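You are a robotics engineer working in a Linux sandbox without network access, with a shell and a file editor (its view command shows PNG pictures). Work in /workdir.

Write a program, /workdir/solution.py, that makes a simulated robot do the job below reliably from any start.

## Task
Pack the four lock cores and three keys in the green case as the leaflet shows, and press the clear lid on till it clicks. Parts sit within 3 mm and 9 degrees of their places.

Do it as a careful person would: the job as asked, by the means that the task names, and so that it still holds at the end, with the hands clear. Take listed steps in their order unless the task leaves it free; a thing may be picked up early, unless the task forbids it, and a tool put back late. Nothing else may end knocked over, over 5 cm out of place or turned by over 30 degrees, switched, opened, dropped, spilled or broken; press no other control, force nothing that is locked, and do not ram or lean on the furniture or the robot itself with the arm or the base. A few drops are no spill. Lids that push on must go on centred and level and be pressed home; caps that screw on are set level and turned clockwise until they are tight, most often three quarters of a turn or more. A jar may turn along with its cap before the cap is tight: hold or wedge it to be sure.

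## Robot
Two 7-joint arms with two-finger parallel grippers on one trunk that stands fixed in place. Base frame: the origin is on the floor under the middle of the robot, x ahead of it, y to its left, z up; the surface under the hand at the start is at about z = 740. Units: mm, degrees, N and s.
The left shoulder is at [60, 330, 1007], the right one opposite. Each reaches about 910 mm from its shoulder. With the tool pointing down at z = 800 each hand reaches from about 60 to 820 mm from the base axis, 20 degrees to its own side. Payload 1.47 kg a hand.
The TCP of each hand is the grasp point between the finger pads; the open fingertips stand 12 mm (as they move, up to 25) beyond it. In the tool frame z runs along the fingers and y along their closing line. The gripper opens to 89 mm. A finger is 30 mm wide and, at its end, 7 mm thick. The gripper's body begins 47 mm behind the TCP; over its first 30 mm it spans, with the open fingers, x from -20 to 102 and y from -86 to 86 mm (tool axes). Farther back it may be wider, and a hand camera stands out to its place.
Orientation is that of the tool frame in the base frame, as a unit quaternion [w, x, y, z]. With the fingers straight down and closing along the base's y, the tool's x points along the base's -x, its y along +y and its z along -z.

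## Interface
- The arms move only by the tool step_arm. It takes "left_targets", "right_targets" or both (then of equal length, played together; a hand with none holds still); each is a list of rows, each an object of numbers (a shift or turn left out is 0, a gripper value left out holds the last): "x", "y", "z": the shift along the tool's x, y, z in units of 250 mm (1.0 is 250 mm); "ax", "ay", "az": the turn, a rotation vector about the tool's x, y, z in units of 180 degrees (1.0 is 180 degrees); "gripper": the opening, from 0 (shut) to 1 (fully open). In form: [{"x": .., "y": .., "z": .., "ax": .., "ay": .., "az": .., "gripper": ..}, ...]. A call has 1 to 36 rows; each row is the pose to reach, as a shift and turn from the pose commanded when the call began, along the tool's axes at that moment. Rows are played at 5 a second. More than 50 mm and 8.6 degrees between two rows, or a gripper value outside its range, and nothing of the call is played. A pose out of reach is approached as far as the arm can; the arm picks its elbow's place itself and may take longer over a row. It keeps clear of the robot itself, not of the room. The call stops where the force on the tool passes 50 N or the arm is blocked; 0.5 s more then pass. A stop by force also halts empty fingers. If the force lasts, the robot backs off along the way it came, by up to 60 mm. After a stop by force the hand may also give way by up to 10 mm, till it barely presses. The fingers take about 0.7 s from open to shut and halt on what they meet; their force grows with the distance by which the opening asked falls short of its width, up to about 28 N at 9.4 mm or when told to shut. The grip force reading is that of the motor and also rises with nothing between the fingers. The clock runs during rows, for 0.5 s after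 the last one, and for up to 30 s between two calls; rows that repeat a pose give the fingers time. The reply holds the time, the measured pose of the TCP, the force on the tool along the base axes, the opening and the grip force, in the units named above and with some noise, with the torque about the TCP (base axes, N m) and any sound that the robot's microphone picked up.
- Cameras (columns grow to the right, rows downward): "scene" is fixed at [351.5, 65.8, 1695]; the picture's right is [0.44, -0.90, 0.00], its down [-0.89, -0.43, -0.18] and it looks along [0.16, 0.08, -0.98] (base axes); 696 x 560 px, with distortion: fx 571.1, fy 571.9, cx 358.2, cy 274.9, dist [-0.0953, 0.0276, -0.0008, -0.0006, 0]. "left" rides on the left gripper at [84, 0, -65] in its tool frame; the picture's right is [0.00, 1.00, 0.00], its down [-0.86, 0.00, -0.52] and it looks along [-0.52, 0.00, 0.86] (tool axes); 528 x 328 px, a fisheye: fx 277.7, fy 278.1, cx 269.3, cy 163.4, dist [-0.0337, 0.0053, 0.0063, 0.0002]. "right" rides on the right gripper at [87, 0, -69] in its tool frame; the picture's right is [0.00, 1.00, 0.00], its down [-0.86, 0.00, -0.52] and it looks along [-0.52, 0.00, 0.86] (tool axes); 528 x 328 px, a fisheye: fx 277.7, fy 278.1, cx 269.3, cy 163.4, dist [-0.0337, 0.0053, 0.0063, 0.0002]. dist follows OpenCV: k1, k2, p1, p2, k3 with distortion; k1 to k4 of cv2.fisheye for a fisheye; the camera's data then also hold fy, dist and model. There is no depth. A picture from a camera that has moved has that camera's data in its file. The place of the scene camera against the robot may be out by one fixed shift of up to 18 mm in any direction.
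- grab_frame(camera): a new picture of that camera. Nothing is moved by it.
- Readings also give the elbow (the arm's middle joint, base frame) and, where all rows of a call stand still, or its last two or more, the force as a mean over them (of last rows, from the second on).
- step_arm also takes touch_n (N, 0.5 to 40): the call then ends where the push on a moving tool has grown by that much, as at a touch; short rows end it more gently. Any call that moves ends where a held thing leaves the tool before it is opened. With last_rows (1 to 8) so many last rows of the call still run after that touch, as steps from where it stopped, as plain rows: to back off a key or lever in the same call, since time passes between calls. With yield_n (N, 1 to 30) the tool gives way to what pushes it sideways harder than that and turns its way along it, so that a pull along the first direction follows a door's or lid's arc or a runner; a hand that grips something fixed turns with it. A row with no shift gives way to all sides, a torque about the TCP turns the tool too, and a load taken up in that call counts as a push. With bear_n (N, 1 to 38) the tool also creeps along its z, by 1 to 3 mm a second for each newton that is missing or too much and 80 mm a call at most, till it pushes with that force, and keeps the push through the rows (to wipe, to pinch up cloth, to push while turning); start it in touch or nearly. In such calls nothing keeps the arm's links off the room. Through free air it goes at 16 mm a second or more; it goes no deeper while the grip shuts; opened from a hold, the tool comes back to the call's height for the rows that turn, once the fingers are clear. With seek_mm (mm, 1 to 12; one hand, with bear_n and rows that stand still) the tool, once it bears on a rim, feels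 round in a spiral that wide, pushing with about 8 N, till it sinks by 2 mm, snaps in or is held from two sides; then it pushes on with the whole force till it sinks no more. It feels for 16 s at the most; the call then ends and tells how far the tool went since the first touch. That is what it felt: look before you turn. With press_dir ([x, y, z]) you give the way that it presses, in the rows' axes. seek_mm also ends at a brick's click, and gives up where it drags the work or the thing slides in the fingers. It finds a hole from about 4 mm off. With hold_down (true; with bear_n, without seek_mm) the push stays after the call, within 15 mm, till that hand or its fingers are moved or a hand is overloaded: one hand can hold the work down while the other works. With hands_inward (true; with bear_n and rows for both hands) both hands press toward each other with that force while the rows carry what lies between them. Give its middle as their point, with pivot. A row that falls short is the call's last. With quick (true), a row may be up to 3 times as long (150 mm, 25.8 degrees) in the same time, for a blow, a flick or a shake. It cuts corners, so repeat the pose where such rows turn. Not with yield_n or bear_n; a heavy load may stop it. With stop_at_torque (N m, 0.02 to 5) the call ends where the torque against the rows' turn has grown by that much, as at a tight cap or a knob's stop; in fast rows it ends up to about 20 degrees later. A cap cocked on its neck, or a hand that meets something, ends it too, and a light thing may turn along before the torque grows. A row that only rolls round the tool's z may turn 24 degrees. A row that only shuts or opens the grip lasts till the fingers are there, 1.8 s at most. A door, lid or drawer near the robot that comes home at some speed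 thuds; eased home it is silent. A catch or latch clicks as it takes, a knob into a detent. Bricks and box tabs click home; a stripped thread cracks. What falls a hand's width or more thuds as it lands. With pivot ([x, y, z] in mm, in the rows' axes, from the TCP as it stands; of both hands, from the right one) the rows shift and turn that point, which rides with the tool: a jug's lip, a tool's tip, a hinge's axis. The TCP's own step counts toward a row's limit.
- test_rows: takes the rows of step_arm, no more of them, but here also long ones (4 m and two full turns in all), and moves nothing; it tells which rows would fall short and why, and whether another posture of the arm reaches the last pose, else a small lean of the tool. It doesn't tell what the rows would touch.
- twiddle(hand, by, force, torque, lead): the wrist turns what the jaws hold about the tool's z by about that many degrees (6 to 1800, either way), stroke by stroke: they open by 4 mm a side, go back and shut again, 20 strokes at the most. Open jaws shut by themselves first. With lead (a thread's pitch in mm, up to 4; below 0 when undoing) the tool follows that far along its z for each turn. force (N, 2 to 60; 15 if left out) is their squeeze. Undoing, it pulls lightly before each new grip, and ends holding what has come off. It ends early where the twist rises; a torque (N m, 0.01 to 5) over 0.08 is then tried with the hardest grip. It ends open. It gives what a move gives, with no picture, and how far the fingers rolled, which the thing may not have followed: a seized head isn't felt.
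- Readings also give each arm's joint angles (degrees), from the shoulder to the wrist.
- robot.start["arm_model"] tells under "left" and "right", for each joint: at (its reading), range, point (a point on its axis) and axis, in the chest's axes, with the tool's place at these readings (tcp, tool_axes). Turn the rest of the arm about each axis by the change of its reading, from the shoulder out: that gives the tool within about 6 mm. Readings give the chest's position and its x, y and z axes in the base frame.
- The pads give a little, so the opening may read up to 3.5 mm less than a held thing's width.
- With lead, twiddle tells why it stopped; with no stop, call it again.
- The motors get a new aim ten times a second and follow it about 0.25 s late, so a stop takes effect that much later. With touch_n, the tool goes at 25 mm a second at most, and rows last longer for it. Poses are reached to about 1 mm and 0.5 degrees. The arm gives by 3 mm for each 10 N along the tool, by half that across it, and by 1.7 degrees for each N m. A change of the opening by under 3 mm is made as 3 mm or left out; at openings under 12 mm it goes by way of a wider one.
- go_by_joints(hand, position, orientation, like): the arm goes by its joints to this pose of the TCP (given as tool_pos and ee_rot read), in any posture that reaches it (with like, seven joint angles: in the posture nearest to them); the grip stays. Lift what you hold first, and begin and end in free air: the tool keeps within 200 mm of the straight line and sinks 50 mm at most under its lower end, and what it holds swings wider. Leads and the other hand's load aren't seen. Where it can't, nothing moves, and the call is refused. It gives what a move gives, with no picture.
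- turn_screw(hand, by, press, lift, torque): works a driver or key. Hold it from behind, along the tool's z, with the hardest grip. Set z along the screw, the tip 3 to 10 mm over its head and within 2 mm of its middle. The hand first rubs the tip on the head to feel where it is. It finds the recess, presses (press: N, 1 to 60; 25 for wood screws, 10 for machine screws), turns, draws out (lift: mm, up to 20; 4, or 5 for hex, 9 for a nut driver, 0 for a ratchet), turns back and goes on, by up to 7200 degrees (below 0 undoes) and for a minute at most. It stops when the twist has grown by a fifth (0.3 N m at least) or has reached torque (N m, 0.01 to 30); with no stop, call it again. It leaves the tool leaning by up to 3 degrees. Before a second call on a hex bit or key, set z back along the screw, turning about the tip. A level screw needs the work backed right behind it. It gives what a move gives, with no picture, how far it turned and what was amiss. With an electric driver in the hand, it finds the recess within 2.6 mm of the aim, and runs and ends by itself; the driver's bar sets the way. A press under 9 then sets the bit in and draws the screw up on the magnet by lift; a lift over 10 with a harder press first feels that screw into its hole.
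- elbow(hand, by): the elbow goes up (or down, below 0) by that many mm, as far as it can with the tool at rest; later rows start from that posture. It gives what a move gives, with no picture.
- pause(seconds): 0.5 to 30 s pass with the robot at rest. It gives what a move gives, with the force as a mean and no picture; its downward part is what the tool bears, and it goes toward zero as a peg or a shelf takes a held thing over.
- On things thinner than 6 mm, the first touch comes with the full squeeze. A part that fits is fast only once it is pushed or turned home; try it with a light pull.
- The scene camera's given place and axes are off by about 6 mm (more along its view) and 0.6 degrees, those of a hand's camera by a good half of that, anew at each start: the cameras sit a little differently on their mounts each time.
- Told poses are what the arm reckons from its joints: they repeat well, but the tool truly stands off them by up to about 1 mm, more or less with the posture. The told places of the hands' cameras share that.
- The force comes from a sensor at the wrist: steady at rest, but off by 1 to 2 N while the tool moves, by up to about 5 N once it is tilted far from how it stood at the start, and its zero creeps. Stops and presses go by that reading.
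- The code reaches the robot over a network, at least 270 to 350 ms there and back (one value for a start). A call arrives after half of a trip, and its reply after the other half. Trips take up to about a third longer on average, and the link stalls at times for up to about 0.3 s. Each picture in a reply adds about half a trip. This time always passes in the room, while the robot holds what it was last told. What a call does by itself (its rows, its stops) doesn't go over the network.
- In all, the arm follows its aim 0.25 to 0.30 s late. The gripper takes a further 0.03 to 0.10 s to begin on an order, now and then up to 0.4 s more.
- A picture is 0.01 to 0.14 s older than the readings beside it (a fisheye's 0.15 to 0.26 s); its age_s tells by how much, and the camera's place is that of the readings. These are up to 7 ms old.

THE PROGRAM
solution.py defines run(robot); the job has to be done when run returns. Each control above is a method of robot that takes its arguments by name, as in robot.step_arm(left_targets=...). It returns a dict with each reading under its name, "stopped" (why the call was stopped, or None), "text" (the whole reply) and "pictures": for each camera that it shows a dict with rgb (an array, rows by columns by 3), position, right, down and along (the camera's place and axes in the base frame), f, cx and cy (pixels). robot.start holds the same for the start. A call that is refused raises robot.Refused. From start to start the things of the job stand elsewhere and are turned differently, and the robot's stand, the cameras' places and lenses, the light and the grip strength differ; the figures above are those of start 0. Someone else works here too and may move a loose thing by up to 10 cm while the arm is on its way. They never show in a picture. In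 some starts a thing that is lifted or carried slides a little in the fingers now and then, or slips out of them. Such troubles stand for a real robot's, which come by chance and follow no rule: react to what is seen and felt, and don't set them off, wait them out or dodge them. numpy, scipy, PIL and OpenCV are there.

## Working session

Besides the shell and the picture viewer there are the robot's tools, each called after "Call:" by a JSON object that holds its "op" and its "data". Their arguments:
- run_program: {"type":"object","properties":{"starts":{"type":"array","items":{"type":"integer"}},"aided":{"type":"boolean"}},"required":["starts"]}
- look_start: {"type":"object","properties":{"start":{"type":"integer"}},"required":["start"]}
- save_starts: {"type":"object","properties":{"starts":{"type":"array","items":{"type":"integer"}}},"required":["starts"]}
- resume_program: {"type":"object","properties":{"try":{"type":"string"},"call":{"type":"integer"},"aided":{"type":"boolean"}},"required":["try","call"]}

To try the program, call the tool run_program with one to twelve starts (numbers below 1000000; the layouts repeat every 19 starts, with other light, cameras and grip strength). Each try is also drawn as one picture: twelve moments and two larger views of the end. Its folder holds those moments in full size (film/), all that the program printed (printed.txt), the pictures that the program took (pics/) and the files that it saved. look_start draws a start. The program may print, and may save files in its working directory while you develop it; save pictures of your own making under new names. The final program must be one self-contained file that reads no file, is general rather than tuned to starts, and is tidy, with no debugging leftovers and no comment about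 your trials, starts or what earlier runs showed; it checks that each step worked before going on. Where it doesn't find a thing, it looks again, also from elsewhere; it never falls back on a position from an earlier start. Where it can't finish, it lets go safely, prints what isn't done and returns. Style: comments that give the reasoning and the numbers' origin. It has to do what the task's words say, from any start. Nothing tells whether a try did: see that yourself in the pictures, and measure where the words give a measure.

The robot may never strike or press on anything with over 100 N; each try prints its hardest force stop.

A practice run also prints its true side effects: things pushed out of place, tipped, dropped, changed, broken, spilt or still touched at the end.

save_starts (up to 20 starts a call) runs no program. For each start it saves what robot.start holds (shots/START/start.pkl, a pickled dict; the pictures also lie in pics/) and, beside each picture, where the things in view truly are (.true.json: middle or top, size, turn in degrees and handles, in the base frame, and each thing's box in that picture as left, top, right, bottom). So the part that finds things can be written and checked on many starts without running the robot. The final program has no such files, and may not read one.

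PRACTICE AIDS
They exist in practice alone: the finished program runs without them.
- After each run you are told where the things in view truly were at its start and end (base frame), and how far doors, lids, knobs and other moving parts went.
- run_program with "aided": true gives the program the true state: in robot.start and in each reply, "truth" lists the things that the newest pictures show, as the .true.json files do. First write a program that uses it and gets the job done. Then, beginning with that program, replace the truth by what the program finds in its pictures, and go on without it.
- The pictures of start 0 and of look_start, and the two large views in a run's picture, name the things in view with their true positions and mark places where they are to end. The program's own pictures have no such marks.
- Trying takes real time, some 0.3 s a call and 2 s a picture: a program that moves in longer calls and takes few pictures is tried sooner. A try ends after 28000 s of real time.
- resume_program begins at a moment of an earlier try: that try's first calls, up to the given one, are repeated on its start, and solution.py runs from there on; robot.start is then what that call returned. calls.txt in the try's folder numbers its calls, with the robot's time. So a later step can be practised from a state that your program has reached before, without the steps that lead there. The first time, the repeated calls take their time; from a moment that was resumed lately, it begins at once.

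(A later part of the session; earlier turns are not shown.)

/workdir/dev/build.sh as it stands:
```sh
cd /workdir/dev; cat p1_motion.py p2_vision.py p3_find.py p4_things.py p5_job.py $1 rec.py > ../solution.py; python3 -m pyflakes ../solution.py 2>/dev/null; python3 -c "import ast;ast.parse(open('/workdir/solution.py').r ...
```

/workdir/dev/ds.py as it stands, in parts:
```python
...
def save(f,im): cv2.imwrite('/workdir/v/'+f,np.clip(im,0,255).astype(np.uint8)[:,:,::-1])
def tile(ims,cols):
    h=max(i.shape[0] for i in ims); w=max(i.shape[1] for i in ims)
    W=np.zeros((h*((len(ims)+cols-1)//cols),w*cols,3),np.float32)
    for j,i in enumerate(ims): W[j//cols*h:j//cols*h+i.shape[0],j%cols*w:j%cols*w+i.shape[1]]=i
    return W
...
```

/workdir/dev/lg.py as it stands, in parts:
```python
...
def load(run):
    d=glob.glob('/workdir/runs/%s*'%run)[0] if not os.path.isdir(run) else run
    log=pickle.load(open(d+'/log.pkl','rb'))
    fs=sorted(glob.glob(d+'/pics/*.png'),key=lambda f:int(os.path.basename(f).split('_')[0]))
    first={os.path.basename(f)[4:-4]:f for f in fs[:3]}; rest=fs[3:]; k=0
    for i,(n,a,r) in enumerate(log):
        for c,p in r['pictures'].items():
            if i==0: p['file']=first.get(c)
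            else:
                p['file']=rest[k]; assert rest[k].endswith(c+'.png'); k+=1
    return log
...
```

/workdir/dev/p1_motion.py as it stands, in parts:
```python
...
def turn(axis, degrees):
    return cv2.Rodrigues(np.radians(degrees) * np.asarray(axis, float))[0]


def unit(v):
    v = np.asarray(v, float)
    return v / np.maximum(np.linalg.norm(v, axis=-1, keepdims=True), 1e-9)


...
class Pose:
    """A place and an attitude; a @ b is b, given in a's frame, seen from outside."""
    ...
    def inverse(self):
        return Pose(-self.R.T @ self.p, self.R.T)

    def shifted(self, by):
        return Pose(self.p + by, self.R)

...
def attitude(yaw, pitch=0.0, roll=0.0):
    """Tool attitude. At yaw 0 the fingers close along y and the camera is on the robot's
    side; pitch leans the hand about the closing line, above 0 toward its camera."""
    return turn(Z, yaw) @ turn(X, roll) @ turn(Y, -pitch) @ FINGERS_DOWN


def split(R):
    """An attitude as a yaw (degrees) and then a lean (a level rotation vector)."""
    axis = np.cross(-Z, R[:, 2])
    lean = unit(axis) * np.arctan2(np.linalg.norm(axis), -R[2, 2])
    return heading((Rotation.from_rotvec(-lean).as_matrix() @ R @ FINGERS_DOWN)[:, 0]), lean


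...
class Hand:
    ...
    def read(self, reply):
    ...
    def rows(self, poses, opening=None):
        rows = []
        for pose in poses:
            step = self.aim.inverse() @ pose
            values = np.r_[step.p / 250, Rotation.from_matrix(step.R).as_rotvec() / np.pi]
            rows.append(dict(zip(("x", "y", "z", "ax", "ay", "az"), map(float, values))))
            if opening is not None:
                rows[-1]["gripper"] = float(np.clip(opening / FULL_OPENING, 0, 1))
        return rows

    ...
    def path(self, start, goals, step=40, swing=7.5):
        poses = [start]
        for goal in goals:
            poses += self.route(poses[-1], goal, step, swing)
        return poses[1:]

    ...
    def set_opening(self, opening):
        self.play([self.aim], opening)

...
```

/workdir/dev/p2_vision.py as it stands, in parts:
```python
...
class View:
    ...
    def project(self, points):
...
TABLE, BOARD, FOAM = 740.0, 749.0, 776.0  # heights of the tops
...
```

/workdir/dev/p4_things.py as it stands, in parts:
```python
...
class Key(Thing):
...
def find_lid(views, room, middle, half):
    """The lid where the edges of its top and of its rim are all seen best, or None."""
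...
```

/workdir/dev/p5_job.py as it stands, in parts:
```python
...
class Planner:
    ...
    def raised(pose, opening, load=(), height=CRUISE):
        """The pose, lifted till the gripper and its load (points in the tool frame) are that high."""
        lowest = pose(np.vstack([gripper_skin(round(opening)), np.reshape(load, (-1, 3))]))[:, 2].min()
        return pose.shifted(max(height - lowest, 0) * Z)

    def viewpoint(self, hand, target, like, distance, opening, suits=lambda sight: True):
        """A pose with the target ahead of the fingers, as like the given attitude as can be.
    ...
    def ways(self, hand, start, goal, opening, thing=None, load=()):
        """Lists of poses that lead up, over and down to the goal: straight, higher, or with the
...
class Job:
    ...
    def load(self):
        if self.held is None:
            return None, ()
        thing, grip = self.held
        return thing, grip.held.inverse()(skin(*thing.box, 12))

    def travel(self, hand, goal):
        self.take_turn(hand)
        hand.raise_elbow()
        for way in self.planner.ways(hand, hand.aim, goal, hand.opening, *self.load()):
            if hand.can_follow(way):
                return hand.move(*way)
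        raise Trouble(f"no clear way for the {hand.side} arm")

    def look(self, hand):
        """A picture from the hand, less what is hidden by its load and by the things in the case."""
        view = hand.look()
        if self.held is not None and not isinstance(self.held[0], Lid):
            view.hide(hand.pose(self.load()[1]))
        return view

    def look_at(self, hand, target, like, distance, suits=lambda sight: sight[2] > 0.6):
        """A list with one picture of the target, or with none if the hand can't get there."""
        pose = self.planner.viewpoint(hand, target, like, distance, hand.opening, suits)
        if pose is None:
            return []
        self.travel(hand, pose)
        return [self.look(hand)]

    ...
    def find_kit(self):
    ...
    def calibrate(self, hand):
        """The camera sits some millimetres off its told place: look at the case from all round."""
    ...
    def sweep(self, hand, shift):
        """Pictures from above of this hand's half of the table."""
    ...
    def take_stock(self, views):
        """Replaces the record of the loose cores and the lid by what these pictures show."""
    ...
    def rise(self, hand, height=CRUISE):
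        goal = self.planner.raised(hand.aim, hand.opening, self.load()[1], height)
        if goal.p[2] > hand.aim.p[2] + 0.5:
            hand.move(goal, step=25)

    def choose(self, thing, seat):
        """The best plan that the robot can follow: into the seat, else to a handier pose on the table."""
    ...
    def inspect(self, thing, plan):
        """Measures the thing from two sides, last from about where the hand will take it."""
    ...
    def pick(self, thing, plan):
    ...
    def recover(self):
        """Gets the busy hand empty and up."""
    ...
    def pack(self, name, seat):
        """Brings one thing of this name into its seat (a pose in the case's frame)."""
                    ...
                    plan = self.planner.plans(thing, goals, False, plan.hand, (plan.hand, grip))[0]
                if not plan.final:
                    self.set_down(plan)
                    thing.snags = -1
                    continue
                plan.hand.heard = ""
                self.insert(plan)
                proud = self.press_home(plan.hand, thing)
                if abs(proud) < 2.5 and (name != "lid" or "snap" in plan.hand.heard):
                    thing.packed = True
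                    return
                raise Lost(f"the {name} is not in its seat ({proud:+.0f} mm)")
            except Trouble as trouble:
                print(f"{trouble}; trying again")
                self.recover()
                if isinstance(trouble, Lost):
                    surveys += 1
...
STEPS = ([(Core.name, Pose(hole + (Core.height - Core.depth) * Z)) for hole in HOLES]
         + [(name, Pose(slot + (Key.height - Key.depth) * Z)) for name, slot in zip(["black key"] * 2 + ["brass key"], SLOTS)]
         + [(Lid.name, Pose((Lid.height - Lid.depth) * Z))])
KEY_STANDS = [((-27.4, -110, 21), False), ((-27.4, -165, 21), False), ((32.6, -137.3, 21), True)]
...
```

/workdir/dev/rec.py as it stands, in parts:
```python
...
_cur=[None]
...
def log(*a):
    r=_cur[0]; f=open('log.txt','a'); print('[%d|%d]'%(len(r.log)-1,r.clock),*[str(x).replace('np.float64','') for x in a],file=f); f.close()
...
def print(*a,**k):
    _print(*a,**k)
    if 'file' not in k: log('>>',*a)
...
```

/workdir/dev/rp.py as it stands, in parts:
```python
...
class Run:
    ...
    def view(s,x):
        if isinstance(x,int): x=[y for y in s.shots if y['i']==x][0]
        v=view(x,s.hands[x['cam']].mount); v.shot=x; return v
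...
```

```bash
cd /workdir/dev; grep -v "hover\|in hand" ../runs/014_start42/log.txt | sed -n '26,42p' | cut -c1-170; echo; grep -v "hover\|in hand" ../runs/014_start38/log.txt | sed -n '26,44p' | cut -c1-170; echo; grep "stock" ../runs/014_start47/log.txt | cut -c1-200;  grep "felt\|poke" ../runs/014_start51/log.txt | cut -c1-100; echo; cat ../runs/014*/log.txt | grep "felt [-0-9]" | awk '{print $3}' | sort -n | tr '\n' ' '; echo;  cat ../runs/014*/log.txt | grep "poke" | grep -v "poke 0 0 True"
```

```text
[199|287] measured [-25.6  -7.1   0. ] [ 426.2 -144.   748.5] 170.0
[202|292] plan lock core left final False cost 14.7 pick (25, 18, 18) place (45, 66, -66) goal [-145.9  118.9   -9. ]
[209|304] gripped 16.9 28.3 [ 0.3 -0.3 -0.2] off [-0.6  0.5  0.4]
[214|310] lifted 16.9
[218|319] set down [ 0.2 -0.1  0.1] [-0.9 -1.4  0.4] 16.9
[224|328] plan lock core right final True cost 2.9 pick (120, 0, 0) place (90, 0, 0) goal [-11.7 -42.1  16. ]
[233|341] measured [-0.1 -2.7  0.6] [393.9  87.  767.6] 135.0
[234|341] plan lock core right final True cost 1.9 pick (120, 0, 0) place (90, 0, 0) goal [-11.7 -42.1  16. ]
[240|350] gripped 16.9 27.5 [-0.3 -0.2 -0.2] off [-0.4 -0.1  0.1]
[245|355] lifted 16.9
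[247|358] ** step_arm stopped in row 6 (right hand): the held thing left the tool; the commanded pose is now the measured one None
[247|358] >> the right arm was stopped on its way (stopped in row 6 (right hand): the held thing left the tool; the commanded pose is now the measured one); trying again
[248|358] plan lock core right final True cost 1.9 pick (120, 0, 0) place (90, 0, 0) goal [-11.7 -42.1  16. ]
[257|372] >> the lock core is not where it was; trying again
[293|413] stock [('lid', [671, 149, 772], 1), ('core', [497, -29, 756], 0)]
[304|441] measured [ -7.6 -28.1   0. ] [493.2 -44.5 757.5] 170.0
[304|441] >> no way to take the lock core; trying again

[183|249] poke 0 0 True 10.5 of 11.0 [ 0.2 -0.3 -0.6] None
[189|258] felt -0.8 [-0.3  0.1  0.4]
[191|259] plan lock core left final False cost 17.2 pick (-90, 12, 12) place (-135, 72, -72) goal [-144.7  -41.2   -9. ]
[200|271] measured [  2.9 -28.7   0. ] [552.6 302.7 748.5] 172.0
[200|271] >> no way to take the lock core; trying again
[236|312] stock [('lid', [643, 25, 772], 1), ('core', [550, 321, 747], 0)]
[239|326] plan lock core left final False cost 11.9 pick (-90, 0, 0) place (-165, 0, 0) goal [-132.4   42.2  -27.5]
[248|340] measured [  0.9 -32.3   0. ] [550.6 302.1 748.5] 176.0
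[248|340] >> no way to take the lock core; trying again
[284|382] stock [('lid', [642, 25, 772], 1), ('core', [551, 318, 747], 0)]
[287|397] plan lock core left final False cost 18.2 pick (-90, 12, 12) place (-135, 72, -72) goal [-144.7  -41.2   -9. ]
[296|409] measured [-2.9 -1.6  0. ] [548.3 329.8 748.5] 8.0
[297|409] plan lock core left final False cost 16.8 pick (-82, 12, 12) place (-120, 72, -72) goal [-145.3   38.8   -9. ]
[303|419] gripped 16.7 28.6 [ 0.4 -0.2 -0.6] off [-0.5 -0.6 -0. ]
[308|424] lifted 16.7
[312|434] set down [-0.5 -0.  -2.7] [ 0.  -0.2  0.5] 16.7
[317|444] plan lock core right final True cost 2.8 pick (105, 0, 0) place (90, 0, 0) goal [-11.6 -42.1  16. ]
[326|451] >> no clear way for the right arm; trying again
[327|451] refused right (105, 0, 0) (90, 0, 0)

[77|102] stock [('lid', [777, -107, 772], 1), ('core', [563, -4, 762], 1), ('core', [573, 130, 754], 1), ('core', [606, 182, 754], 1)]
[227|306] stock [('lid', [778, -105, 772], 1), ('core', [641, -221, 762], 1)]
[107|161] poke 0 0 True 11.2 of 11.0 [ 0.1 -0.1 -0.3] None
[113|171] felt -0.2 [-0.2 -0.1  0.7]
[144|210] poke 0 0 True 11.1 of 11.0 [ 0.  -0.4 -0.2] None
[150|221] felt -0.7 [-0.3 -0.1  0.3]
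[182|268] poke 0 0 True 11.1 of 11.0 [-0.2 -0.2  0. ] None
[188|278] felt -0.4 [-0.4 -0.3  0.6]
[277|400] poke 0 0 True 11.7 of 11.0 [-0.2 -0.4 -0.1] None
[283|409] felt -0.8 [-0.4 -0.3  1. ]
[314|450] poke 0 0 True 20.6 of 21.0 [-0.3 -0.5  0.2] None
[320|460] felt -1.5 [-0.2 -0.4  1. ]
[353|502] poke 0 0 True 21.5 of 21.0 [-0.6 -0.7  0.5] None
[359|512] felt -0.9 [-0.5 -0.5  1.5]
[392|561] poke 0 0 True 21.4 of 21.0 [0.2 0.  0.2] None
[398|571] felt -2.8 [0.3 0.2 1.4]

-2.8 -1.9 -1.5 -1.5 -1.4 -1.4 -1.3 -1.2 -1.2 -1.0 -1.0 -1.0 -1.0 -1.0 -0.9 -0.9 -0.9 -0.8 -0.8 -0.8 -0.8 -0.8 -0.7 -0.7 -0.7 -0.7 -0.7 -0.7 -0.6 -0.6 -0.6 -0.6 -0.6 -0.5 -0.5 -0.5 -0.5 -0.4 -0.4 -0.3 -0.3 -0.3 -0.3 -0.2 -0.2 -0.2 -0.2 -0.2 -0.1 -0.1 -0.1 -0.1 -0.1 -0.0 0.0 0.1 0.2 1.0 1.1 
[409|570] poke 0 0 False 1.2 of 21.0 [-1.   0.6  0.5] stopped in row 9 (right hand): the force on the tool changed by as much as was asked; the commanded pose now lies on the row's line, as far along as the tool got
[412|575] poke 2 0 False 1.2 of 21.0 [-0.6  0.7  0.8] stopped in row 7 (right hand): the force on the tool changed by as much as was asked; the commanded pose now lies on the row's line, as far along as the tool got
[415|581] poke -2 0 True 20.8 of 21.0 [-0.1  0.7  0.6] None
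[453|630] poke 0 0 False 2.7 of 15.0 [-0.1 -0.3  0.6] stopped in row 10 (right hand): the force on the tool changed by as much as was asked; the commanded pose now lies on the row's line, as far along as the tool got
[456|635] poke 2 0 False 2.4 of 15.0 [-0.6  0.9  0.4] stopped in row 9 (right hand): the force on the tool changed by as much as was asked; the commanded pose now lies on the row's line, as far along as the tool got
[459|640] poke -2 0 False 6.9 of 15.0 [-0.3  0.9  0. ] stopped in row 11 (right hand): the force on the tool changed by as much as was asked; the commanded pose now lies on the row's line, as far along as the tool got
[184|274] poke 0 0 False 1.7 of 11.0 [ 0.   0.1 -0.5] stopped in row 10 (right hand): the force on the tool changed by as much as was asked; the commanded pose now lies on the row's line, as far along as the tool got
[187|278] poke 2 0 False 1.3 of 11.0 [-0.4 -0.4 -0.4] stopped in row 7 (right hand): the force on the tool changed by as much as was asked; the commanded pose now lies on the row's line, as far along as the tool got
[190|283] poke -2 0 False 0.2 of 11.0 [0.1 1.7 0.5] stopped in row 7 (right hand): the force on the tool changed by as much as was asked; the commanded pose now lies on the row's line, as far along as the tool got
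[193|288] poke 0 1.5 True 10.7 of 11.0 [1.2 2.3 0.6] None
```

```bash
cd /workdir/dev; cat > t_2.py <<'E'
from rp import *
ims=[]
for n in ('014_start38','014_start40','014_start42','014_start46','014_start51','013_start44'):
    r=Run(n); k=0
    for x in r.shots:
        t=[t for t in x['truth'] or [] if 'matched' in t['name'] and t['tilt']>60]
        if t and ('inspect' in x['tag'] or 'pick' in x['tag']) and np.linalg.norm(x['tool'].p[:2]-t[0]['centre'][:2])<40 and x['opening']>20 and k<(7 if n[-2:] in('38','42') else 3):
            v=r.view(x); c=v.project(np.array(t[0]['centre'])); k+=1
            im=cv2.resize(cv2.getRectSubPix(lg.rgb(x['pic'])['rgb'],(80,80),tuple(c)),None,fx=2.5,fy=2.5,interpolation=cv2.INTER_CUBIC); im=np.clip(im*1.4,0,255).astype(np.uint8)
            cv2.putText(im,'%s %d'%(n[-2:],x['i']),(3,14),0,.5,(255,255,0),1); ims.append(im)
save('a.png',tile(ims,7))
E
python3 t_2.py
```

```text
(no output)
```

View /workdir/v/a.png

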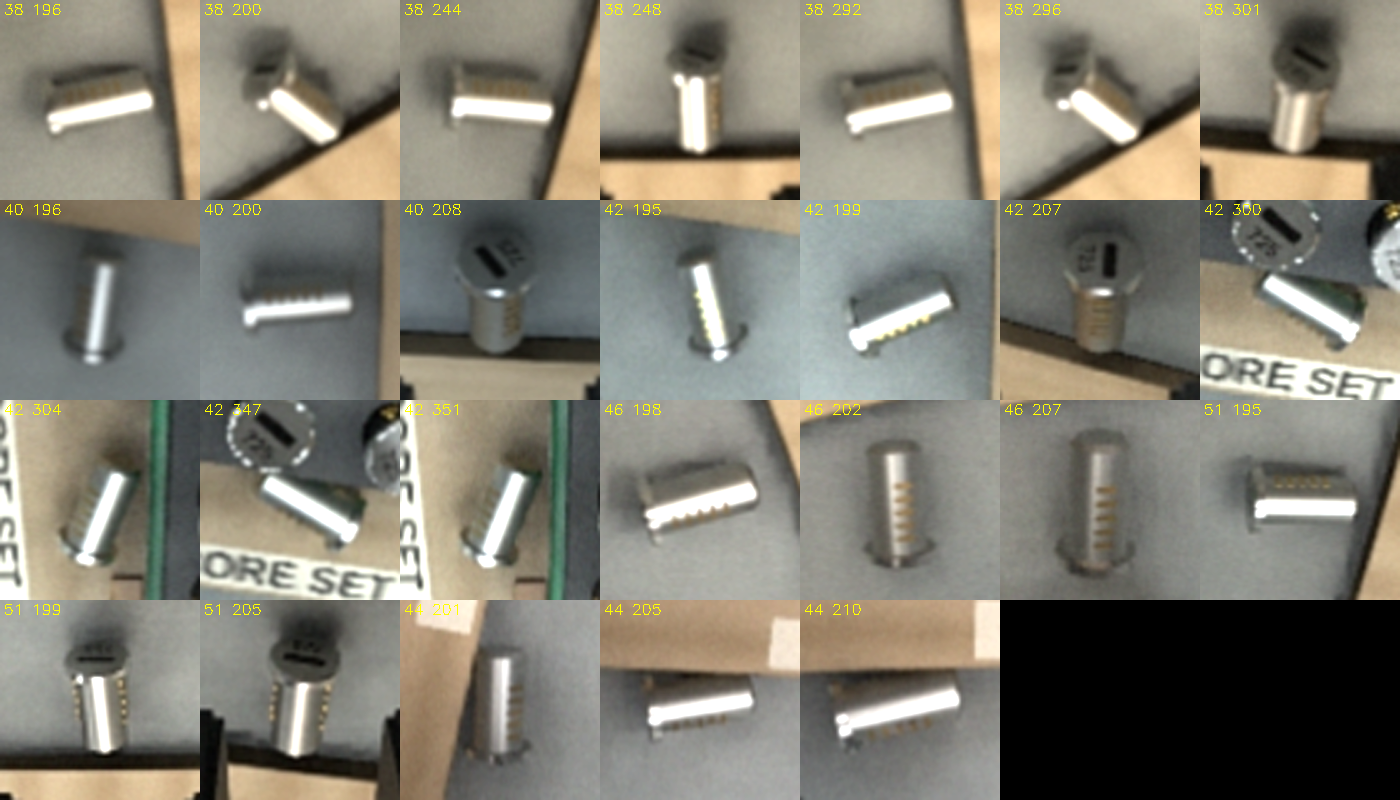

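```bash
cd /workdir/dev; python3 - <<'E'
s=open('p1_motion.py').read()
s=s.replace('''        rows = []
        for pose in poses:
            step = self.aim.inverse() @ pose
            values = np.r_[step.p / 250, Rotation.from_matrix(step.R).as_rotvec() / np.pi]
''','''        rows, twist = [], np.zeros(3)
        for pose in poses:
            step = self.aim.inverse() @ pose
            short = Rotation.from_matrix(step.R).as_rotvec() / np.pi
            # Past half a turn, the rotation vector has to keep growing, not flip over.
            twist = min((short, short - 2 * unit(short)), key=lambda v: np.linalg.norm(v - twist))
            values = np.r_[step.p / 250, twist]
''')
open('p1_motion.py','w').write(s)
s=open('p5_job.py').read()
s=s.replace("if abs(proud) < 2.5 and","if -5 < proud < 2.5 and")
open('p5_job.py','w').write(s)
E
cat > collect2.py <<'E'


def document(job,hand,name,where,known):
    hand.set_opening(40); V=[]
    for yaw in (90,-90):
        p=job.planner.viewpoint(hand,np.r_[where[:2],BOARD],attitude(yaw,-20),190,40,lambda s:s[2]>.6)
        if p is not None: job.travel(hand,p); hand.look()
    T=[t for t in _cur[0].log[-1][2].get('truth',[]) if name in t['name'] and all(np.linalg.norm(np.array(t['centre'])-k)>4 for k in known)]
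    if not T: log('DROP',name,'not seen'); return None
    t=min(T,key=lambda t:np.linalg.norm(np.array(t['centre'][:2])-where[:2])); c=np.array(t['centre'])
    log('DROP',name,t['centre'],t['yaw'],t['tilt'],'from',where.round(),'rel',(c-job.room.case.p).round())
    for yaw in (45,135,225,315):
        try: job.look_at(hand,c,attitude(yaw,-10),120 if name=='lid' else 90)
        except Trouble: pass
    log('END'); return c
def run(robot):
    job=Job(robot); job.find_kit(); views=[]; rng=np.random.default_rng(int(robot.start['pictures']['scene']['rgb'].sum()))
    for hand in job.hands[::-1]:
        job.calibrate(hand)
        if not job.room.things: job.room.things=[Key(job.room.case@Pose(top,turn(Y,-3)),b) for top,b in KEY_STANDS]
        views+=job.sweep(hand,(0,0))
    job.take_stock(views); lids=rng.random()<.3
    for k,(name,seat) in enumerate(STEPS+STEPS[-1:]*3):
        loose=[t for t in job.room.things if t.name==name and not t.packed and t.upright]
        if not loose: continue
        try:
            if k<2 or lids and k<7: job.pack(name,seat); continue
            thing=max(loose,key=lambda t:t.pose.p[1]); job.inspect(thing,job.choose(thing,job.room.case@seat)); plan=job.choose(thing,job.room.case@seat); hand=plan.hand
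            if plan is None or not plan.final: continue
            known=[np.array(t['centre']) for e in _cur[0].log[-12:] for t in e[2].get('truth',[]) if np.linalg.norm(np.array(t['centre'])-thing.middle)>9]
            job.pick(thing,plan); u=rng.random()
            way=next(job.planner.ways(hand,hand.aim,job.planner.raised(plan.place,hand.opening,job.load()[1]),hand.opening,*job.load()))
            P=[hand.aim.shifted(-20*Z)] if u<.15 else hand.path(hand.aim,way,25); n=len(P) if u>.8 else rng.integers(1,len(P)+1); P=P[:n]
            rows=hand.rows(P[:36])
            for r in rows[-2 if u<.8 else -1:]: r['gripper']=min(1,(hand.opening+14)/88.8)
            hand.read(robot.step_arm(**{hand.side+'_targets':rows})); hand.aim=hand.pose; hand.settled=False; job.held=None; job.rise(hand,850)
            c=document(job,hand,{'lock core':'matched','black key':'black-h','brass key':'fitting','lid':'lid'}[name],hand.pose.p,known)
            job.room.things.remove(thing)
            if name=='lid' and c is not None and abs(c[2]-772)<2:
                l=find_lid([job.look(hand)]+job.look_at(hand,c,attitude(90,-20),190),job.room,c,(30,30))
                if l: job.room.things.append(l)
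        except Trouble as e: log('trouble',e); job.recover()
E
sh build.sh collect2.py
```

```text
(no output)
```

Call:
{"op": "run_program", "data": {"starts": [58,60,66,67,68,69,71,72,74,75], "aided": true}}

```text
start 58: the program ran to its end; ended at 667 s after 450 calls; force stops 0; side effects: none; picture: runs/015_start58/film.png
truly, at the start (base frame, mm): matched core middle [500.0, 263.0, 753.0], turned -137.0 degrees; matched core middle [605.0, 274.0, 753.0], turned 62.0 degrees; matched core middle [504.0, 223.0, 753.0], turned -69.0 degrees; matched core middle [586.0, 187.0, 762.0], turned -63.0 degrees; black-headed key middle [564.0, -140.0, 773.0], turned -90.0 degrees; black-headed key middle [564.0, -195.0, 773.0], turned -90.0 degrees; fitting key middle [624.0, -167.0, 773.0], turned -90.0 degrees; case lid middle [686.0, -23.0, 772.0], turned -80.0 degrees; core case middle [590.0, -30.0, 762.0], turned -90.0 degrees; core set kit board middle [640.0, -30.0, 751.0], turned -90.0 degrees
truly, at the end (base frame, mm): matched core middle [578.0, -15.0, 774.0], turned -168.0 degrees; matched core middle [578.0, 12.0, 774.0], turned 27.0 degrees; matched core middle [520.0, 166.0, 762.0], turned -85.0 degrees; matched core middle [572.0, -73.0, 783.0], turned -40.0 degrees; black-headed key middle [563.0, -140.0, 773.0], turned -90.0 degrees; black-headed key middle [605.0, -7.0, 787.0], turned 177.0 degrees; fitting key middle [595.0, -107.0, 755.0], turned -116.0 degrees; case lid middle [731.0, -17.0, 778.0], turned -81.0 degrees; core set kit board middle [640.0, -30.0, 751.0], turned -90.0 degrees; core set leaflet middle [896.0, -58.0, 873.0], turned -91.0 degrees; core case middle [590.0, -30.0, 762.0], turned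 -90.0 degrees; green crew t-shirt middle [644.0, 509.0, 797.0], its own corners (two of the hem, then the upper outer ends) [[552.0, 545.0, 746.0], [591.0, 515.0, 745.0], [536.0, 420.0, 754.0], [555.0, 480.0, 745.0]], the middle of its top edge [682.0, 504.0, 841.0], 11% lying open; shirt basket middle [640.0, 510.0, 762.0], turned 90.0 degrees

start 60: the program ran to its end; ended at 695 s after 449 calls; force stops 0; side effects: none; picture: runs/015_start60/film.png
truly, at the start (base frame, mm): matched core middle [478.0, 217.0, 753.0], turned -21.0 degrees; matched core middle [522.0, -233.0, 762.0], turned -48.0 degrees; matched core middle [527.0, 228.0, 753.0], turned -33.0 degrees; matched core middle [469.0, -28.0, 762.0], turned 42.0 degrees; black-headed key middle [514.0, -140.0, 773.0], turned -90.0 degrees; black-headed key middle [514.0, -195.0, 773.0], turned -90.0 degrees; fitting key middle [574.0, -167.0, 773.0], turned -90.0 degrees; case lid middle [617.0, -12.0, 772.0], turned 95.0 degrees; core case middle [540.0, -30.0, 762.0], turned -90.0 degrees; core set kit board middle [590.0, -30.0, 751.0], turned -90.0 degrees
truly, at the end (base frame, mm): matched core middle [529.0, -15.0, 774.0], turned -34.0 degrees; matched core middle [522.0, -233.0, 762.0], turned -58.0 degrees; matched core middle [529.0, 13.0, 774.0], turned -51.0 degrees; matched core middle [469.0, -28.0, 762.0], turned 33.0 degrees; black-headed key middle [488.0, -19.0, 751.0], turned -155.0 degrees; black-headed key middle [513.0, -196.0, 773.0], turned -90.0 degrees; fitting key middle [573.0, -167.0, 773.0], turned -90.0 degrees; case lid middle [624.0, -17.0, 778.0], turned 95.0 degrees; core set kit board middle [590.0, -30.0, 751.0], turned -90.0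 degrees; core case middle [540.0, -30.0, 762.0], turned -90.0 degrees; green crew t-shirt middle [594.0, 509.0, 797.0], its own corners (two of the hem, then the upper outer ends) [[502.0, 545.0, 746.0], [541.0, 515.0, 745.0], [486.0, 420.0, 754.0], [505.0, 480.0, 745.0]], the middle of its top edge [632.0, 504.0, 841.0], 11% lying open; core set leaflet middle [847.0, 85.0, 873.0], turned -92.0 degrees; shirt basket middle [590.0, 510.0, 762.0], turned 90.0 degrees

start 66: the program ran to its end; ended at 560 s after 370 calls; force stops 0; side effects: none; picture: runs/015_start66/film.png
truly, at the start (base frame, mm): matched core middle [574.0, 129.0, 753.0], turned 172.0 degrees; matched core middle [642.0, -223.0, 762.0], turned 87.0 degrees; matched core middle [561.0, -5.0, 762.0], turned 15.0 degrees; matched core middle [606.0, 181.0, 753.0], turned 145.0 degrees; black-headed key middle [614.0, -240.0, 773.0], turned -90.0 degrees; black-headed key middle [614.0, -295.0, 773.0], turned -90.0 degrees; fitting key middle [674.0, -267.0, 773.0], turned -90.0 degrees; case lid middle [779.0, -106.0, 772.0], turned -108.0 degrees; core case middle [640.0, -130.0, 762.0], turned -90.0 degrees; core set kit board middle [690.0, -130.0, 751.0], turned -90.0 degrees
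truly, at the end (base frame, mm): matched core middle [628.0, -116.0, 774.0], turned 157.0 degrees; matched core middle [642.0, -223.0, 762.0], turned 87.0 degrees; matched core middle [514.0, -4.0, 747.0], turned 51.0 degrees; matched core middle [628.0, -88.0, 774.0], turned 130.0 degrees; black-headed key middle [615.0, -242.0, 773.0], turned -90.0 degrees; black-headed key middle [591.0, -290.0, 751.0], turned -143.0 degrees; fitting key middle [676.0, -267.0, 773.0], turned -91.0 degrees; case lid middle [711.0, -132.0, 778.0], turned -93.0 degrees; core set kit board middle [690.0, -130.0, 751.0], turned -90.0 degrees; core case middle [640.0, -130.0, 762.0], turned -90.0 degrees; green crew t-shirt middle [694.0, 409.0, 797.0], its own corners (two of the hem, then the upper outer ends) [[602.0, 445.0, 746.0], [641.0, 415.0, 745.0], [587.0, 320.0, 754.0], [605.0, 380.0, 745.0]], the middle of its top edge [732.0, 404.0, 841.0], 11% lying open; core set leaflet middle [955.0, -80.0, 873.0], turned -88.0 degrees; shirt basket middle [690.0, 410.0, 762.0], turned 90.0 degrees

start 67: the program ran to its end; ended at 679 s after 457 calls; force stops 0; side effects: none; picture: runs/015_start67/film.png
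truly, at the start (base frame, mm): matched core middle [738.0, 207.0, 753.0], turned 93.0 degrees; matched core middle [570.0, -228.0, 762.0], turned 32.0 degrees; matched core middle [583.0, -86.0, 762.0], turned 157.0 degrees; matched core middle [655.0, 178.0, 753.0], turned -3.0 degrees; black-headed key middle [614.0, -190.0, 773.0], turned -90.0 degrees; black-headed key middle [614.0, -245.0, 773.0], turned -90.0 degrees; fitting key middle [674.0, -217.0, 773.0], turned -90.0 degrees; case lid middle [748.0, -18.0, 772.0], turned 52.0 degrees; core case middle [640.0, -80.0, 762.0], turned -90.0 degrees
truly, at the end (base frame, mm): matched core middle [627.0, -38.0, 774.0], turned 59.0 degrees; matched core middle [495.0, -237.0, 747.0], turned 88.0 degrees; matched core middle [586.0, -85.0, 762.0], turned 146.0 degrees; matched core middle [627.0, -66.0, 774.0], turned -15.0 degrees; black-headed key middle [683.0, 27.0, 764.0], turned 90.0 degrees; black-headed key middle [704.0, -46.0, 751.0], turned -43.0 degrees; fitting key middle [659.0, -175.0, 758.0], turned -90.0 degrees; case lid middle [727.0, -71.0, 781.0], turned 89.0 degrees; core set kit board middle [689.0, -80.0, 751.0], turned -90.0 degrees; core case middle [639.0, -80.0, 762.0], turned -90.0 degrees; core set leaflet middle [952.0, -72.0, 873.0], turned -94.0 degrees; green crew t-shirt middle [694.0, 459.0, 797.0], its own corners (two of the hem, then the upper outer ends) [[602.0, 495.0, 746.0], [641.0, 465.0, 745.0], [586.0, 370.0, 754.0], [605.0, 430.0, 745.0]], the middle of its top edge [732.0, 454.0, 841.0], 11% lying open; shirt basket middle [690.0, 460.0, 762.0], turned 90.0 degrees

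start 68: the program ran to its end; ended at 711 s after 458 calls; force stops 0; side effects: none; picture: runs/015_start68/film.png
truly, at the start (base frame, mm): matched core middle [528.0, 113.0, 762.0], turned -117.0 degrees; matched core middle [551.0, -284.0, 762.0], turned -168.0 degrees; matched core middle [519.0, 208.0, 753.0], turned -28.0 degrees; matched core middle [528.0, 26.0, 762.0], turned 95.0 degrees; black-headed key middle [564.0, -190.0, 773.0], turned -90.0 degrees; black-headed key middle [564.0, -245.0, 773.0], turned -90.0 degrees; fitting key middle [624.0, -217.0, 773.0], turned -90.0 degrees; case lid middle [731.0, 10.0, 772.0], turned 46.0 degrees; core case middle [590.0, -80.0, 762.0], turned -90.0 degrees; core set kit board middle [640.0, -80.0, 751.0], turned -90.0 degrees; green crew t-shirt middle [644.0, 459.0, 797.0], its own corners (two of the hem, then the upper outer ends) [[552.0, 495.0, 746.0], [591.0, 465.0, 745.0], [536.0, 370.0, 754.0], [555.0, 430.0, 745.0]], the middle of its top edge [682.0, 454.0, 841.0], 11% lying open
truly, at the end (base frame, mm): matched core middle [577.0, -66.0, 774.0], turned -174.0 degrees; matched core middle [551.0, -283.0, 762.0], turned -173.0 degrees; matched core middle [577.0, -38.0, 774.0], turned -40.0 degrees; matched core middle [502.0, 28.0, 752.0], turned 83.0 degrees; black-headed key middle [581.0, -104.0, 792.0], turned 90.0 degrees; black-headed key middle [674.0, -62.0, 751.0], turned 77.0 degrees; fitting key middle [588.0, -157.0, 752.0], turned -101.0 degrees; case lid middle [684.0, 39.0, 778.0], turned 48.0 degrees; core set kit board middle [640.0, -80.0, 751.0], turned -90.0 degrees; core case middle [589.0, -80.0, 762.0], turned -90.0 degrees; green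 crew t-shirt middle [644.0, 459.0, 797.0], its own corners (two of the hem, then the upper outer ends) [[552.0, 495.0, 746.0], [591.0, 465.0, 745.0], [536.0, 370.0, 754.0], [555.0, 430.0, 745.0]], the middle of its top edge [682.0, 454.0, 841.0], 11% lying open; core set leaflet middle [909.0, -80.0, 873.0], turned -90.0 degrees; shirt basket middle [640.0, 460.0, 762.0], turned 90.0 degrees

start 69: the program ran to its end; ended at 866 s after 589 calls; force stops 0; side effects: none; picture: runs/015_start69/film.png
truly, at the start (base frame, mm): matched core middle [492.0, 81.0, 762.0], turned 93.0 degrees; matched core middle [468.0, -123.0, 762.0], turned 123.0 degrees; matched core middle [549.0, 161.0, 762.0], turned 103.0 degrees; matched core middle [496.0, 235.0, 753.0], turned -146.0 degrees; black-headed key middle [514.0, -140.0, 773.0], turned -90.0 degrees; black-headed key middle [514.0, -195.0, 773.0], turned -90.0 degrees; fitting key middle [574.0, -167.0, 773.0], turned -90.0 degrees; case lid middle [689.0, 23.0, 772.0], turned 75.0 degrees; core case middle [540.0, -30.0, 762.0], turned -90.0 degrees; core set kit board middle [590.0, -30.0, 751.0], turned -90.0 degrees
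truly, at the end (base frame, mm): matched core middle [484.0, 46.0, 756.0], turned 115.0 degrees; matched core middle [493.0, -100.0, 762.0], turned 140.0 degrees; matched core middle [528.0, -15.0, 774.0], turned -5.0 degrees; matched core middle [528.0, 13.0, 774.0], turned -165.0 degrees; black-headed key middle [513.0, -142.0, 773.0], turned -89.0 degrees; black-headed key middle [514.0, -194.0, 773.0], turned -90.0 degrees; fitting key middle [573.0, -166.0, 773.0], turned -90.0 degrees; case lid middle [614.0, -6.0, 772.0], turned 88.0 degrees; core case middle [540.0, -30.0, 762.0], turned -90.0 degrees; core set kit board middle [590.0, -30.0, 751.0], turned -90.0 degrees; folded green t-shirt middle [624.0, -544.0, 769.0], turned -89.0 degrees; folded green t-shirt middle [641.0, -539.0, 749.0], turned -91.0 degrees; core set leaflet middle [858.0, -42.0, 873.0], turned -90.0 degrees

start 71: the program ran to its end; ended at 712 s after 491 calls; force stops 0; side effects: none; picture: runs/015_start71/film.png
truly, at the start (base frame, mm): matched core middle [466.0, 143.0, 762.0], turned 16.0 degrees; matched core middle [464.0, 223.0, 753.0], turned 73.0 degrees; matched core middle [533.0, 180.0, 762.0], turned -56.0 degrees; matched core middle [475.0, 51.0, 762.0], turned -102.0 degrees; black-headed key middle [514.0, -140.0, 773.0], turned -90.0 degrees; black-headed key middle [514.0, -195.0, 773.0], turned -90.0 degrees; fitting key middle [574.0, -167.0, 773.0], turned -90.0 degrees; case lid middle [661.0, 107.0, 772.0], turned 105.0 degrees; core case middle [540.0, -30.0, 762.0], turned -90.0 degrees; core set kit board middle [590.0, -30.0, 751.0], turned -90.0 degrees
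truly, at the end (base frame, mm): matched core middle [528.0, -44.0, 774.0], turned 1.0 degrees; matched core middle [528.0, 12.0, 774.0], turned 56.0 degrees; matched core middle [527.0, -16.0, 774.0], turned -39.0 degrees; matched core middle [528.0, -72.0, 774.0], turned -101.0 degrees; black-headed key middle [554.0, 7.0, 779.0], turned -90.0 degrees; black-headed key middle [554.0, -31.0, 779.0], turned -90.0 degrees; fitting key middle [554.0, -69.0, 779.0], turned -90.0 degrees; case lid middle [603.0, -24.0, 774.0], turned 88.0 degrees; core case middle [540.0, -30.0, 762.0], turned -90.0 degrees; core set kit board middle [590.0, -30.0, 751.0], turned -90.0 degrees; folded green t-shirt middle [624.0, -544.0, 769.0], turned -89.0 degrees; core set leaflet middle [858.0, -114.0, 873.0], turned -92.0 degrees; folded green t-shirt middle [641.0, -539.0, 749.0], turned -91.0 degrees
the lock core is not where it was; trying again

start 72: the program ran to its end; ended at 789 s after 526 calls; force stops 0; side effects: none; picture: runs/015_start72/film.png
truly, at the start (base frame, mm): matched core middle [550.0, 202.0, 753.0], turned 37.0 degrees; matched core middle [519.0, 129.0, 762.0], turned -151.0 degrees; matched core middle [461.0, -56.0, 762.0], turned 97.0 degrees; matched core middle [449.0, -270.0, 753.0], turned 149.0 degrees; black-headed key middle [514.0, -190.0, 773.0], turned -90.0 degrees; black-headed key middle [514.0, -245.0, 773.0], turned -90.0 degrees; fitting key middle [574.0, -217.0, 773.0], turned -90.0 degrees; case lid middle [673.0, -8.0, 772.0], turned -29.0 degrees; core case middle [540.0, -80.0, 762.0], turned -90.0 degrees; core set kit board middle [590.0, -80.0, 751.0], turned -90.0 degrees
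truly, at the end (base frame, mm): matched core middle [527.0, -38.0, 774.0], turned 6.0 degrees; matched core middle [528.0, -66.0, 774.0], turned -151.0 degrees; matched core middle [463.0, -40.0, 756.0], turned 168.0 degrees; matched core middle [487.0, -162.0, 756.0], turned -152.0 degrees; black-headed key middle [502.0, -121.0, 758.0], turned -179.0 degrees; black-headed key middle [593.0, -65.0, 751.0], turned 166.0 degrees; fitting key middle [573.0, -217.0, 773.0], turned -90.0 degrees; case lid middle [678.0, -73.0, 778.0], turned -90.0 degrees; core set leaflet middle [861.0, -99.0, 873.0], turned -88.0 degrees; core set kit board middle [590.0, -80.0, 751.0], turned -90.0 degrees; green crew t-shirt middle [594.0, 459.0, 797.0], its own corners (two of the hem, then the upper outer ends) [[502.0, 495.0, 746.0], [541.0, 465.0, 745.0], [486.0, 370.0, 754.0], [505.0, 430.0, 745.0]], the middle of its top edge [632.0, 454.0, 841.0], 11% lying open; core case middle [540.0, -80.0, 762.0], turned -90.0 degrees; shirt basket middle [590.0, 460.0, 762.0], turned 90.0 degrees

start 74: the program ran to its end; ended at 547 s after 387 calls; force stops 0; side effects: none; picture: runs/015_start74/film.png
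truly, at the start (base frame, mm): matched core middle [623.0, 268.0, 753.0], turned 175.0 degrees; matched core middle [492.0, 135.0, 762.0], turned -112.0 degrees; matched core middle [445.0, 3.0, 753.0], turned -5.0 degrees; matched core middle [550.0, -92.0, 762.0], turned 5.0 degrees; black-headed key middle [514.0, -90.0, 773.0], turned -90.0 degrees; black-headed key middle [514.0, -145.0, 773.0], turned -90.0 degrees; fitting key middle [574.0, -117.0, 773.0], turned -90.0 degrees; case lid middle [699.0, 125.0, 772.0], turned 85.0 degrees; core case middle [540.0, 20.0, 762.0], turned -90.0 degrees; core set kit board middle [590.0, 20.0, 751.0], turned -90.0 degrees
truly, at the end (base frame, mm): matched core middle [528.0, 62.0, 774.0], turned 142.0 degrees; matched core middle [528.0, 34.0, 774.0], turned -124.0 degrees; matched core middle [529.0, 6.0, 774.0], turned -11.0 degrees; matched core middle [529.0, -21.0, 774.0], turned -72.0 degrees; black-headed key middle [554.0, 58.0, 779.0], turned -90.0 degrees; black-headed key middle [554.0, 21.0, 779.0], turned -90.0 degrees; fitting key middle [554.0, -18.0, 779.0], turned -90.0 degrees; case lid middle [744.0, 116.0, 769.0], turned 90.0 degrees; core set leaflet middle [863.0, 5.0, 873.0], turned -91.0 degrees; core set kit board middle [590.0, 20.0, 751.0], turned -90.0 degrees; folded green t-shirt middle [624.0, -494.0, 769.0], turned -89.0 degrees; core case middle [540.0, 20.0, 762.0], turned -90.0 degrees; folded green t-shirt middle [641.0, -489.0, 749.0], turned -91.0 degrees

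start 75: the program ran to its end; ended at 760 s after 502 calls; force stops 0; side effects: none; picture: runs/015_start75/film.png
truly, at the start (base frame, mm): matched core middle [514.0, 3.0, 762.0], turned -16.0 degrees; matched core middle [627.0, 179.0, 753.0], turned 163.0 degrees; matched core middle [536.0, -110.0, 762.0], turned -31.0 degrees; matched core middle [518.0, -44.0, 762.0], turned 40.0 degrees; black-headed key middle [564.0, -190.0, 773.0], turned -90.0 degrees; black-headed key middle [564.0, -245.0, 773.0], turned -90.0 degrees; fitting key middle [624.0, -217.0, 773.0], turned -90.0 degrees; case lid middle [734.0, -161.0, 772.0], turned -76.0 degrees; core case middle [590.0, -80.0, 762.0], turned -90.0 degrees; core set kit board middle [640.0, -80.0, 751.0], turned -90.0 degrees
truly, at the end (base frame, mm): matched core middle [577.0, -66.0, 774.0], turned -12.0 degrees; matched core middle [577.0, -37.0, 774.0], turned 147.0 degrees; matched core middle [538.0, -110.0, 762.0], turned -44.0 degrees; matched core middle [548.0, -66.0, 762.0], turned 26.0 degrees; black-headed key middle [562.0, -189.0, 773.0], turned -90.0 degrees; black-headed key middle [521.0, -156.0, 751.0], turned 94.0 degrees; fitting key middle [594.0, -162.0, 752.0], turned -121.0 degrees; case lid middle [673.0, -91.0, 778.0], turned -89.0 degrees; core set kit board middle [639.0, -80.0, 751.0], turned -90.0 degrees; core case middle [589.0, -80.0, 762.0], turned -90.0 degrees; green crew t-shirt middle [644.0, 459.0, 797.0], its own corners (two of the hem, then the upper outer ends) [[552.0, 495.0, 746.0], [591.0, 465.0, 745.0], [536.0, 370.0, 754.0], [555.0, 430.0, 745.0]], the middle of its top edge [682.0, 454.0, 841.0], 11% lying open; core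 set leaflet middle [911.0, -40.0, 873.0], turned -88.0 degrees; shirt basket middle [640.0, 460.0, 762.0], turned 90.0 degrees
```

```bash
cd /workdir/dev; grep -h "\*\*\|trouble\|REFUSED" ../runs/015*/log.txt | cut -c1-140 | head; cat > drops.py <<'E'
from rp import *
import re
def drops(pat='015'):
    out=[]
    for d in sorted(glob.glob('/workdir/runs/%s*'%pat)):
        n=d.split('/')[-1]; r=None; ls=open(d+'/log.txt').read().split('\n')
        for k,l in enumerate(ls):
            m=re.match(r'\[(\d+)\|\d+\] DROP (\S+) (\[.*?\]) (\S+) (\S+)',l)
            if m:
                r=r or Run(n); i=int(m[1]); e=[int(x[1:].split('|')[0]) for x in ls[k:] if 'END' in x][0]
                out.append(dict(run=r,n=n[-2:],name=m[2],c=np.array(eval(m[3])),yaw=float(m[4]),tilt=float(m[5]),far=[x for x in r.shots if i-5<=x['i']<=i and 'document' in x['tag']],near=[x for x in r.shots if i<x['i']<=e]))
    return out
def crop(v,c,half,size):
    return np.clip(cv2.resize(cv2.getRectSubPix(v.rgb,(2*half,2*half),tuple(v.project(c))),(size,size),interpolation=cv2.INTER_CUBIC)*1.1,0,255).astype(np.uint8)
if __name__=='__main__':
    D=drops(); ims=[]; lids=[]
    for k,d in enumerate(D):
        if abs(d['c'][2]-773)<1 and d['name']!='lid' or d['name']=='matched' and d['tilt']<3 and d['c'][2]<765: continue
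        for x in d['near'][:2 if d['name']=='lid' else 1]:
            im=crop(d['run'].view(x),d['c'],130 if d['name']=='lid' else 65,200); cv2.putText(im,'%d %s t%d z%d'%(k,d['n'],d['tilt'],d['c'][2]),(3,14),0,.5,(255,255,0),1); (lids if d['name']=='lid' else ims).append(im)
    save('a.png',tile(ims+lids,8)); print(len(D),len(ims),len(lids))
E
python3 drops.py
```

```text
[321|467] ** step_arm stopped in row 4 (right hand): the held thing left the tool; the commanded pose is now the measured one None
[321|467] trouble the right arm was stopped on its way (stopped in row 4 (right hand): the held thing left the tool; the commanded pose is n
[384|596] ** step_arm None thud
[433|670] ** step_arm None thud
[322|468] ** step_arm stopped in row 4 (left hand): the held thing left the tool; the commanded pose is now the measured one None
[322|468] trouble the left arm was stopped on its way (stopped in row 4 (left hand): the held thing left the tool; the commanded pose is now
[453|658] ** step_arm None thud
[478|709] ** step_arm stopped in row 4 (right hand): the held thing left the tool; the commanded pose is now the measured one None
[478|709] trouble the right arm was stopped on its way (stopped in row 4 (right hand): the held thing left the tool; the commanded pose is n
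[424|640] ** step_arm None thud
53 20 32
```

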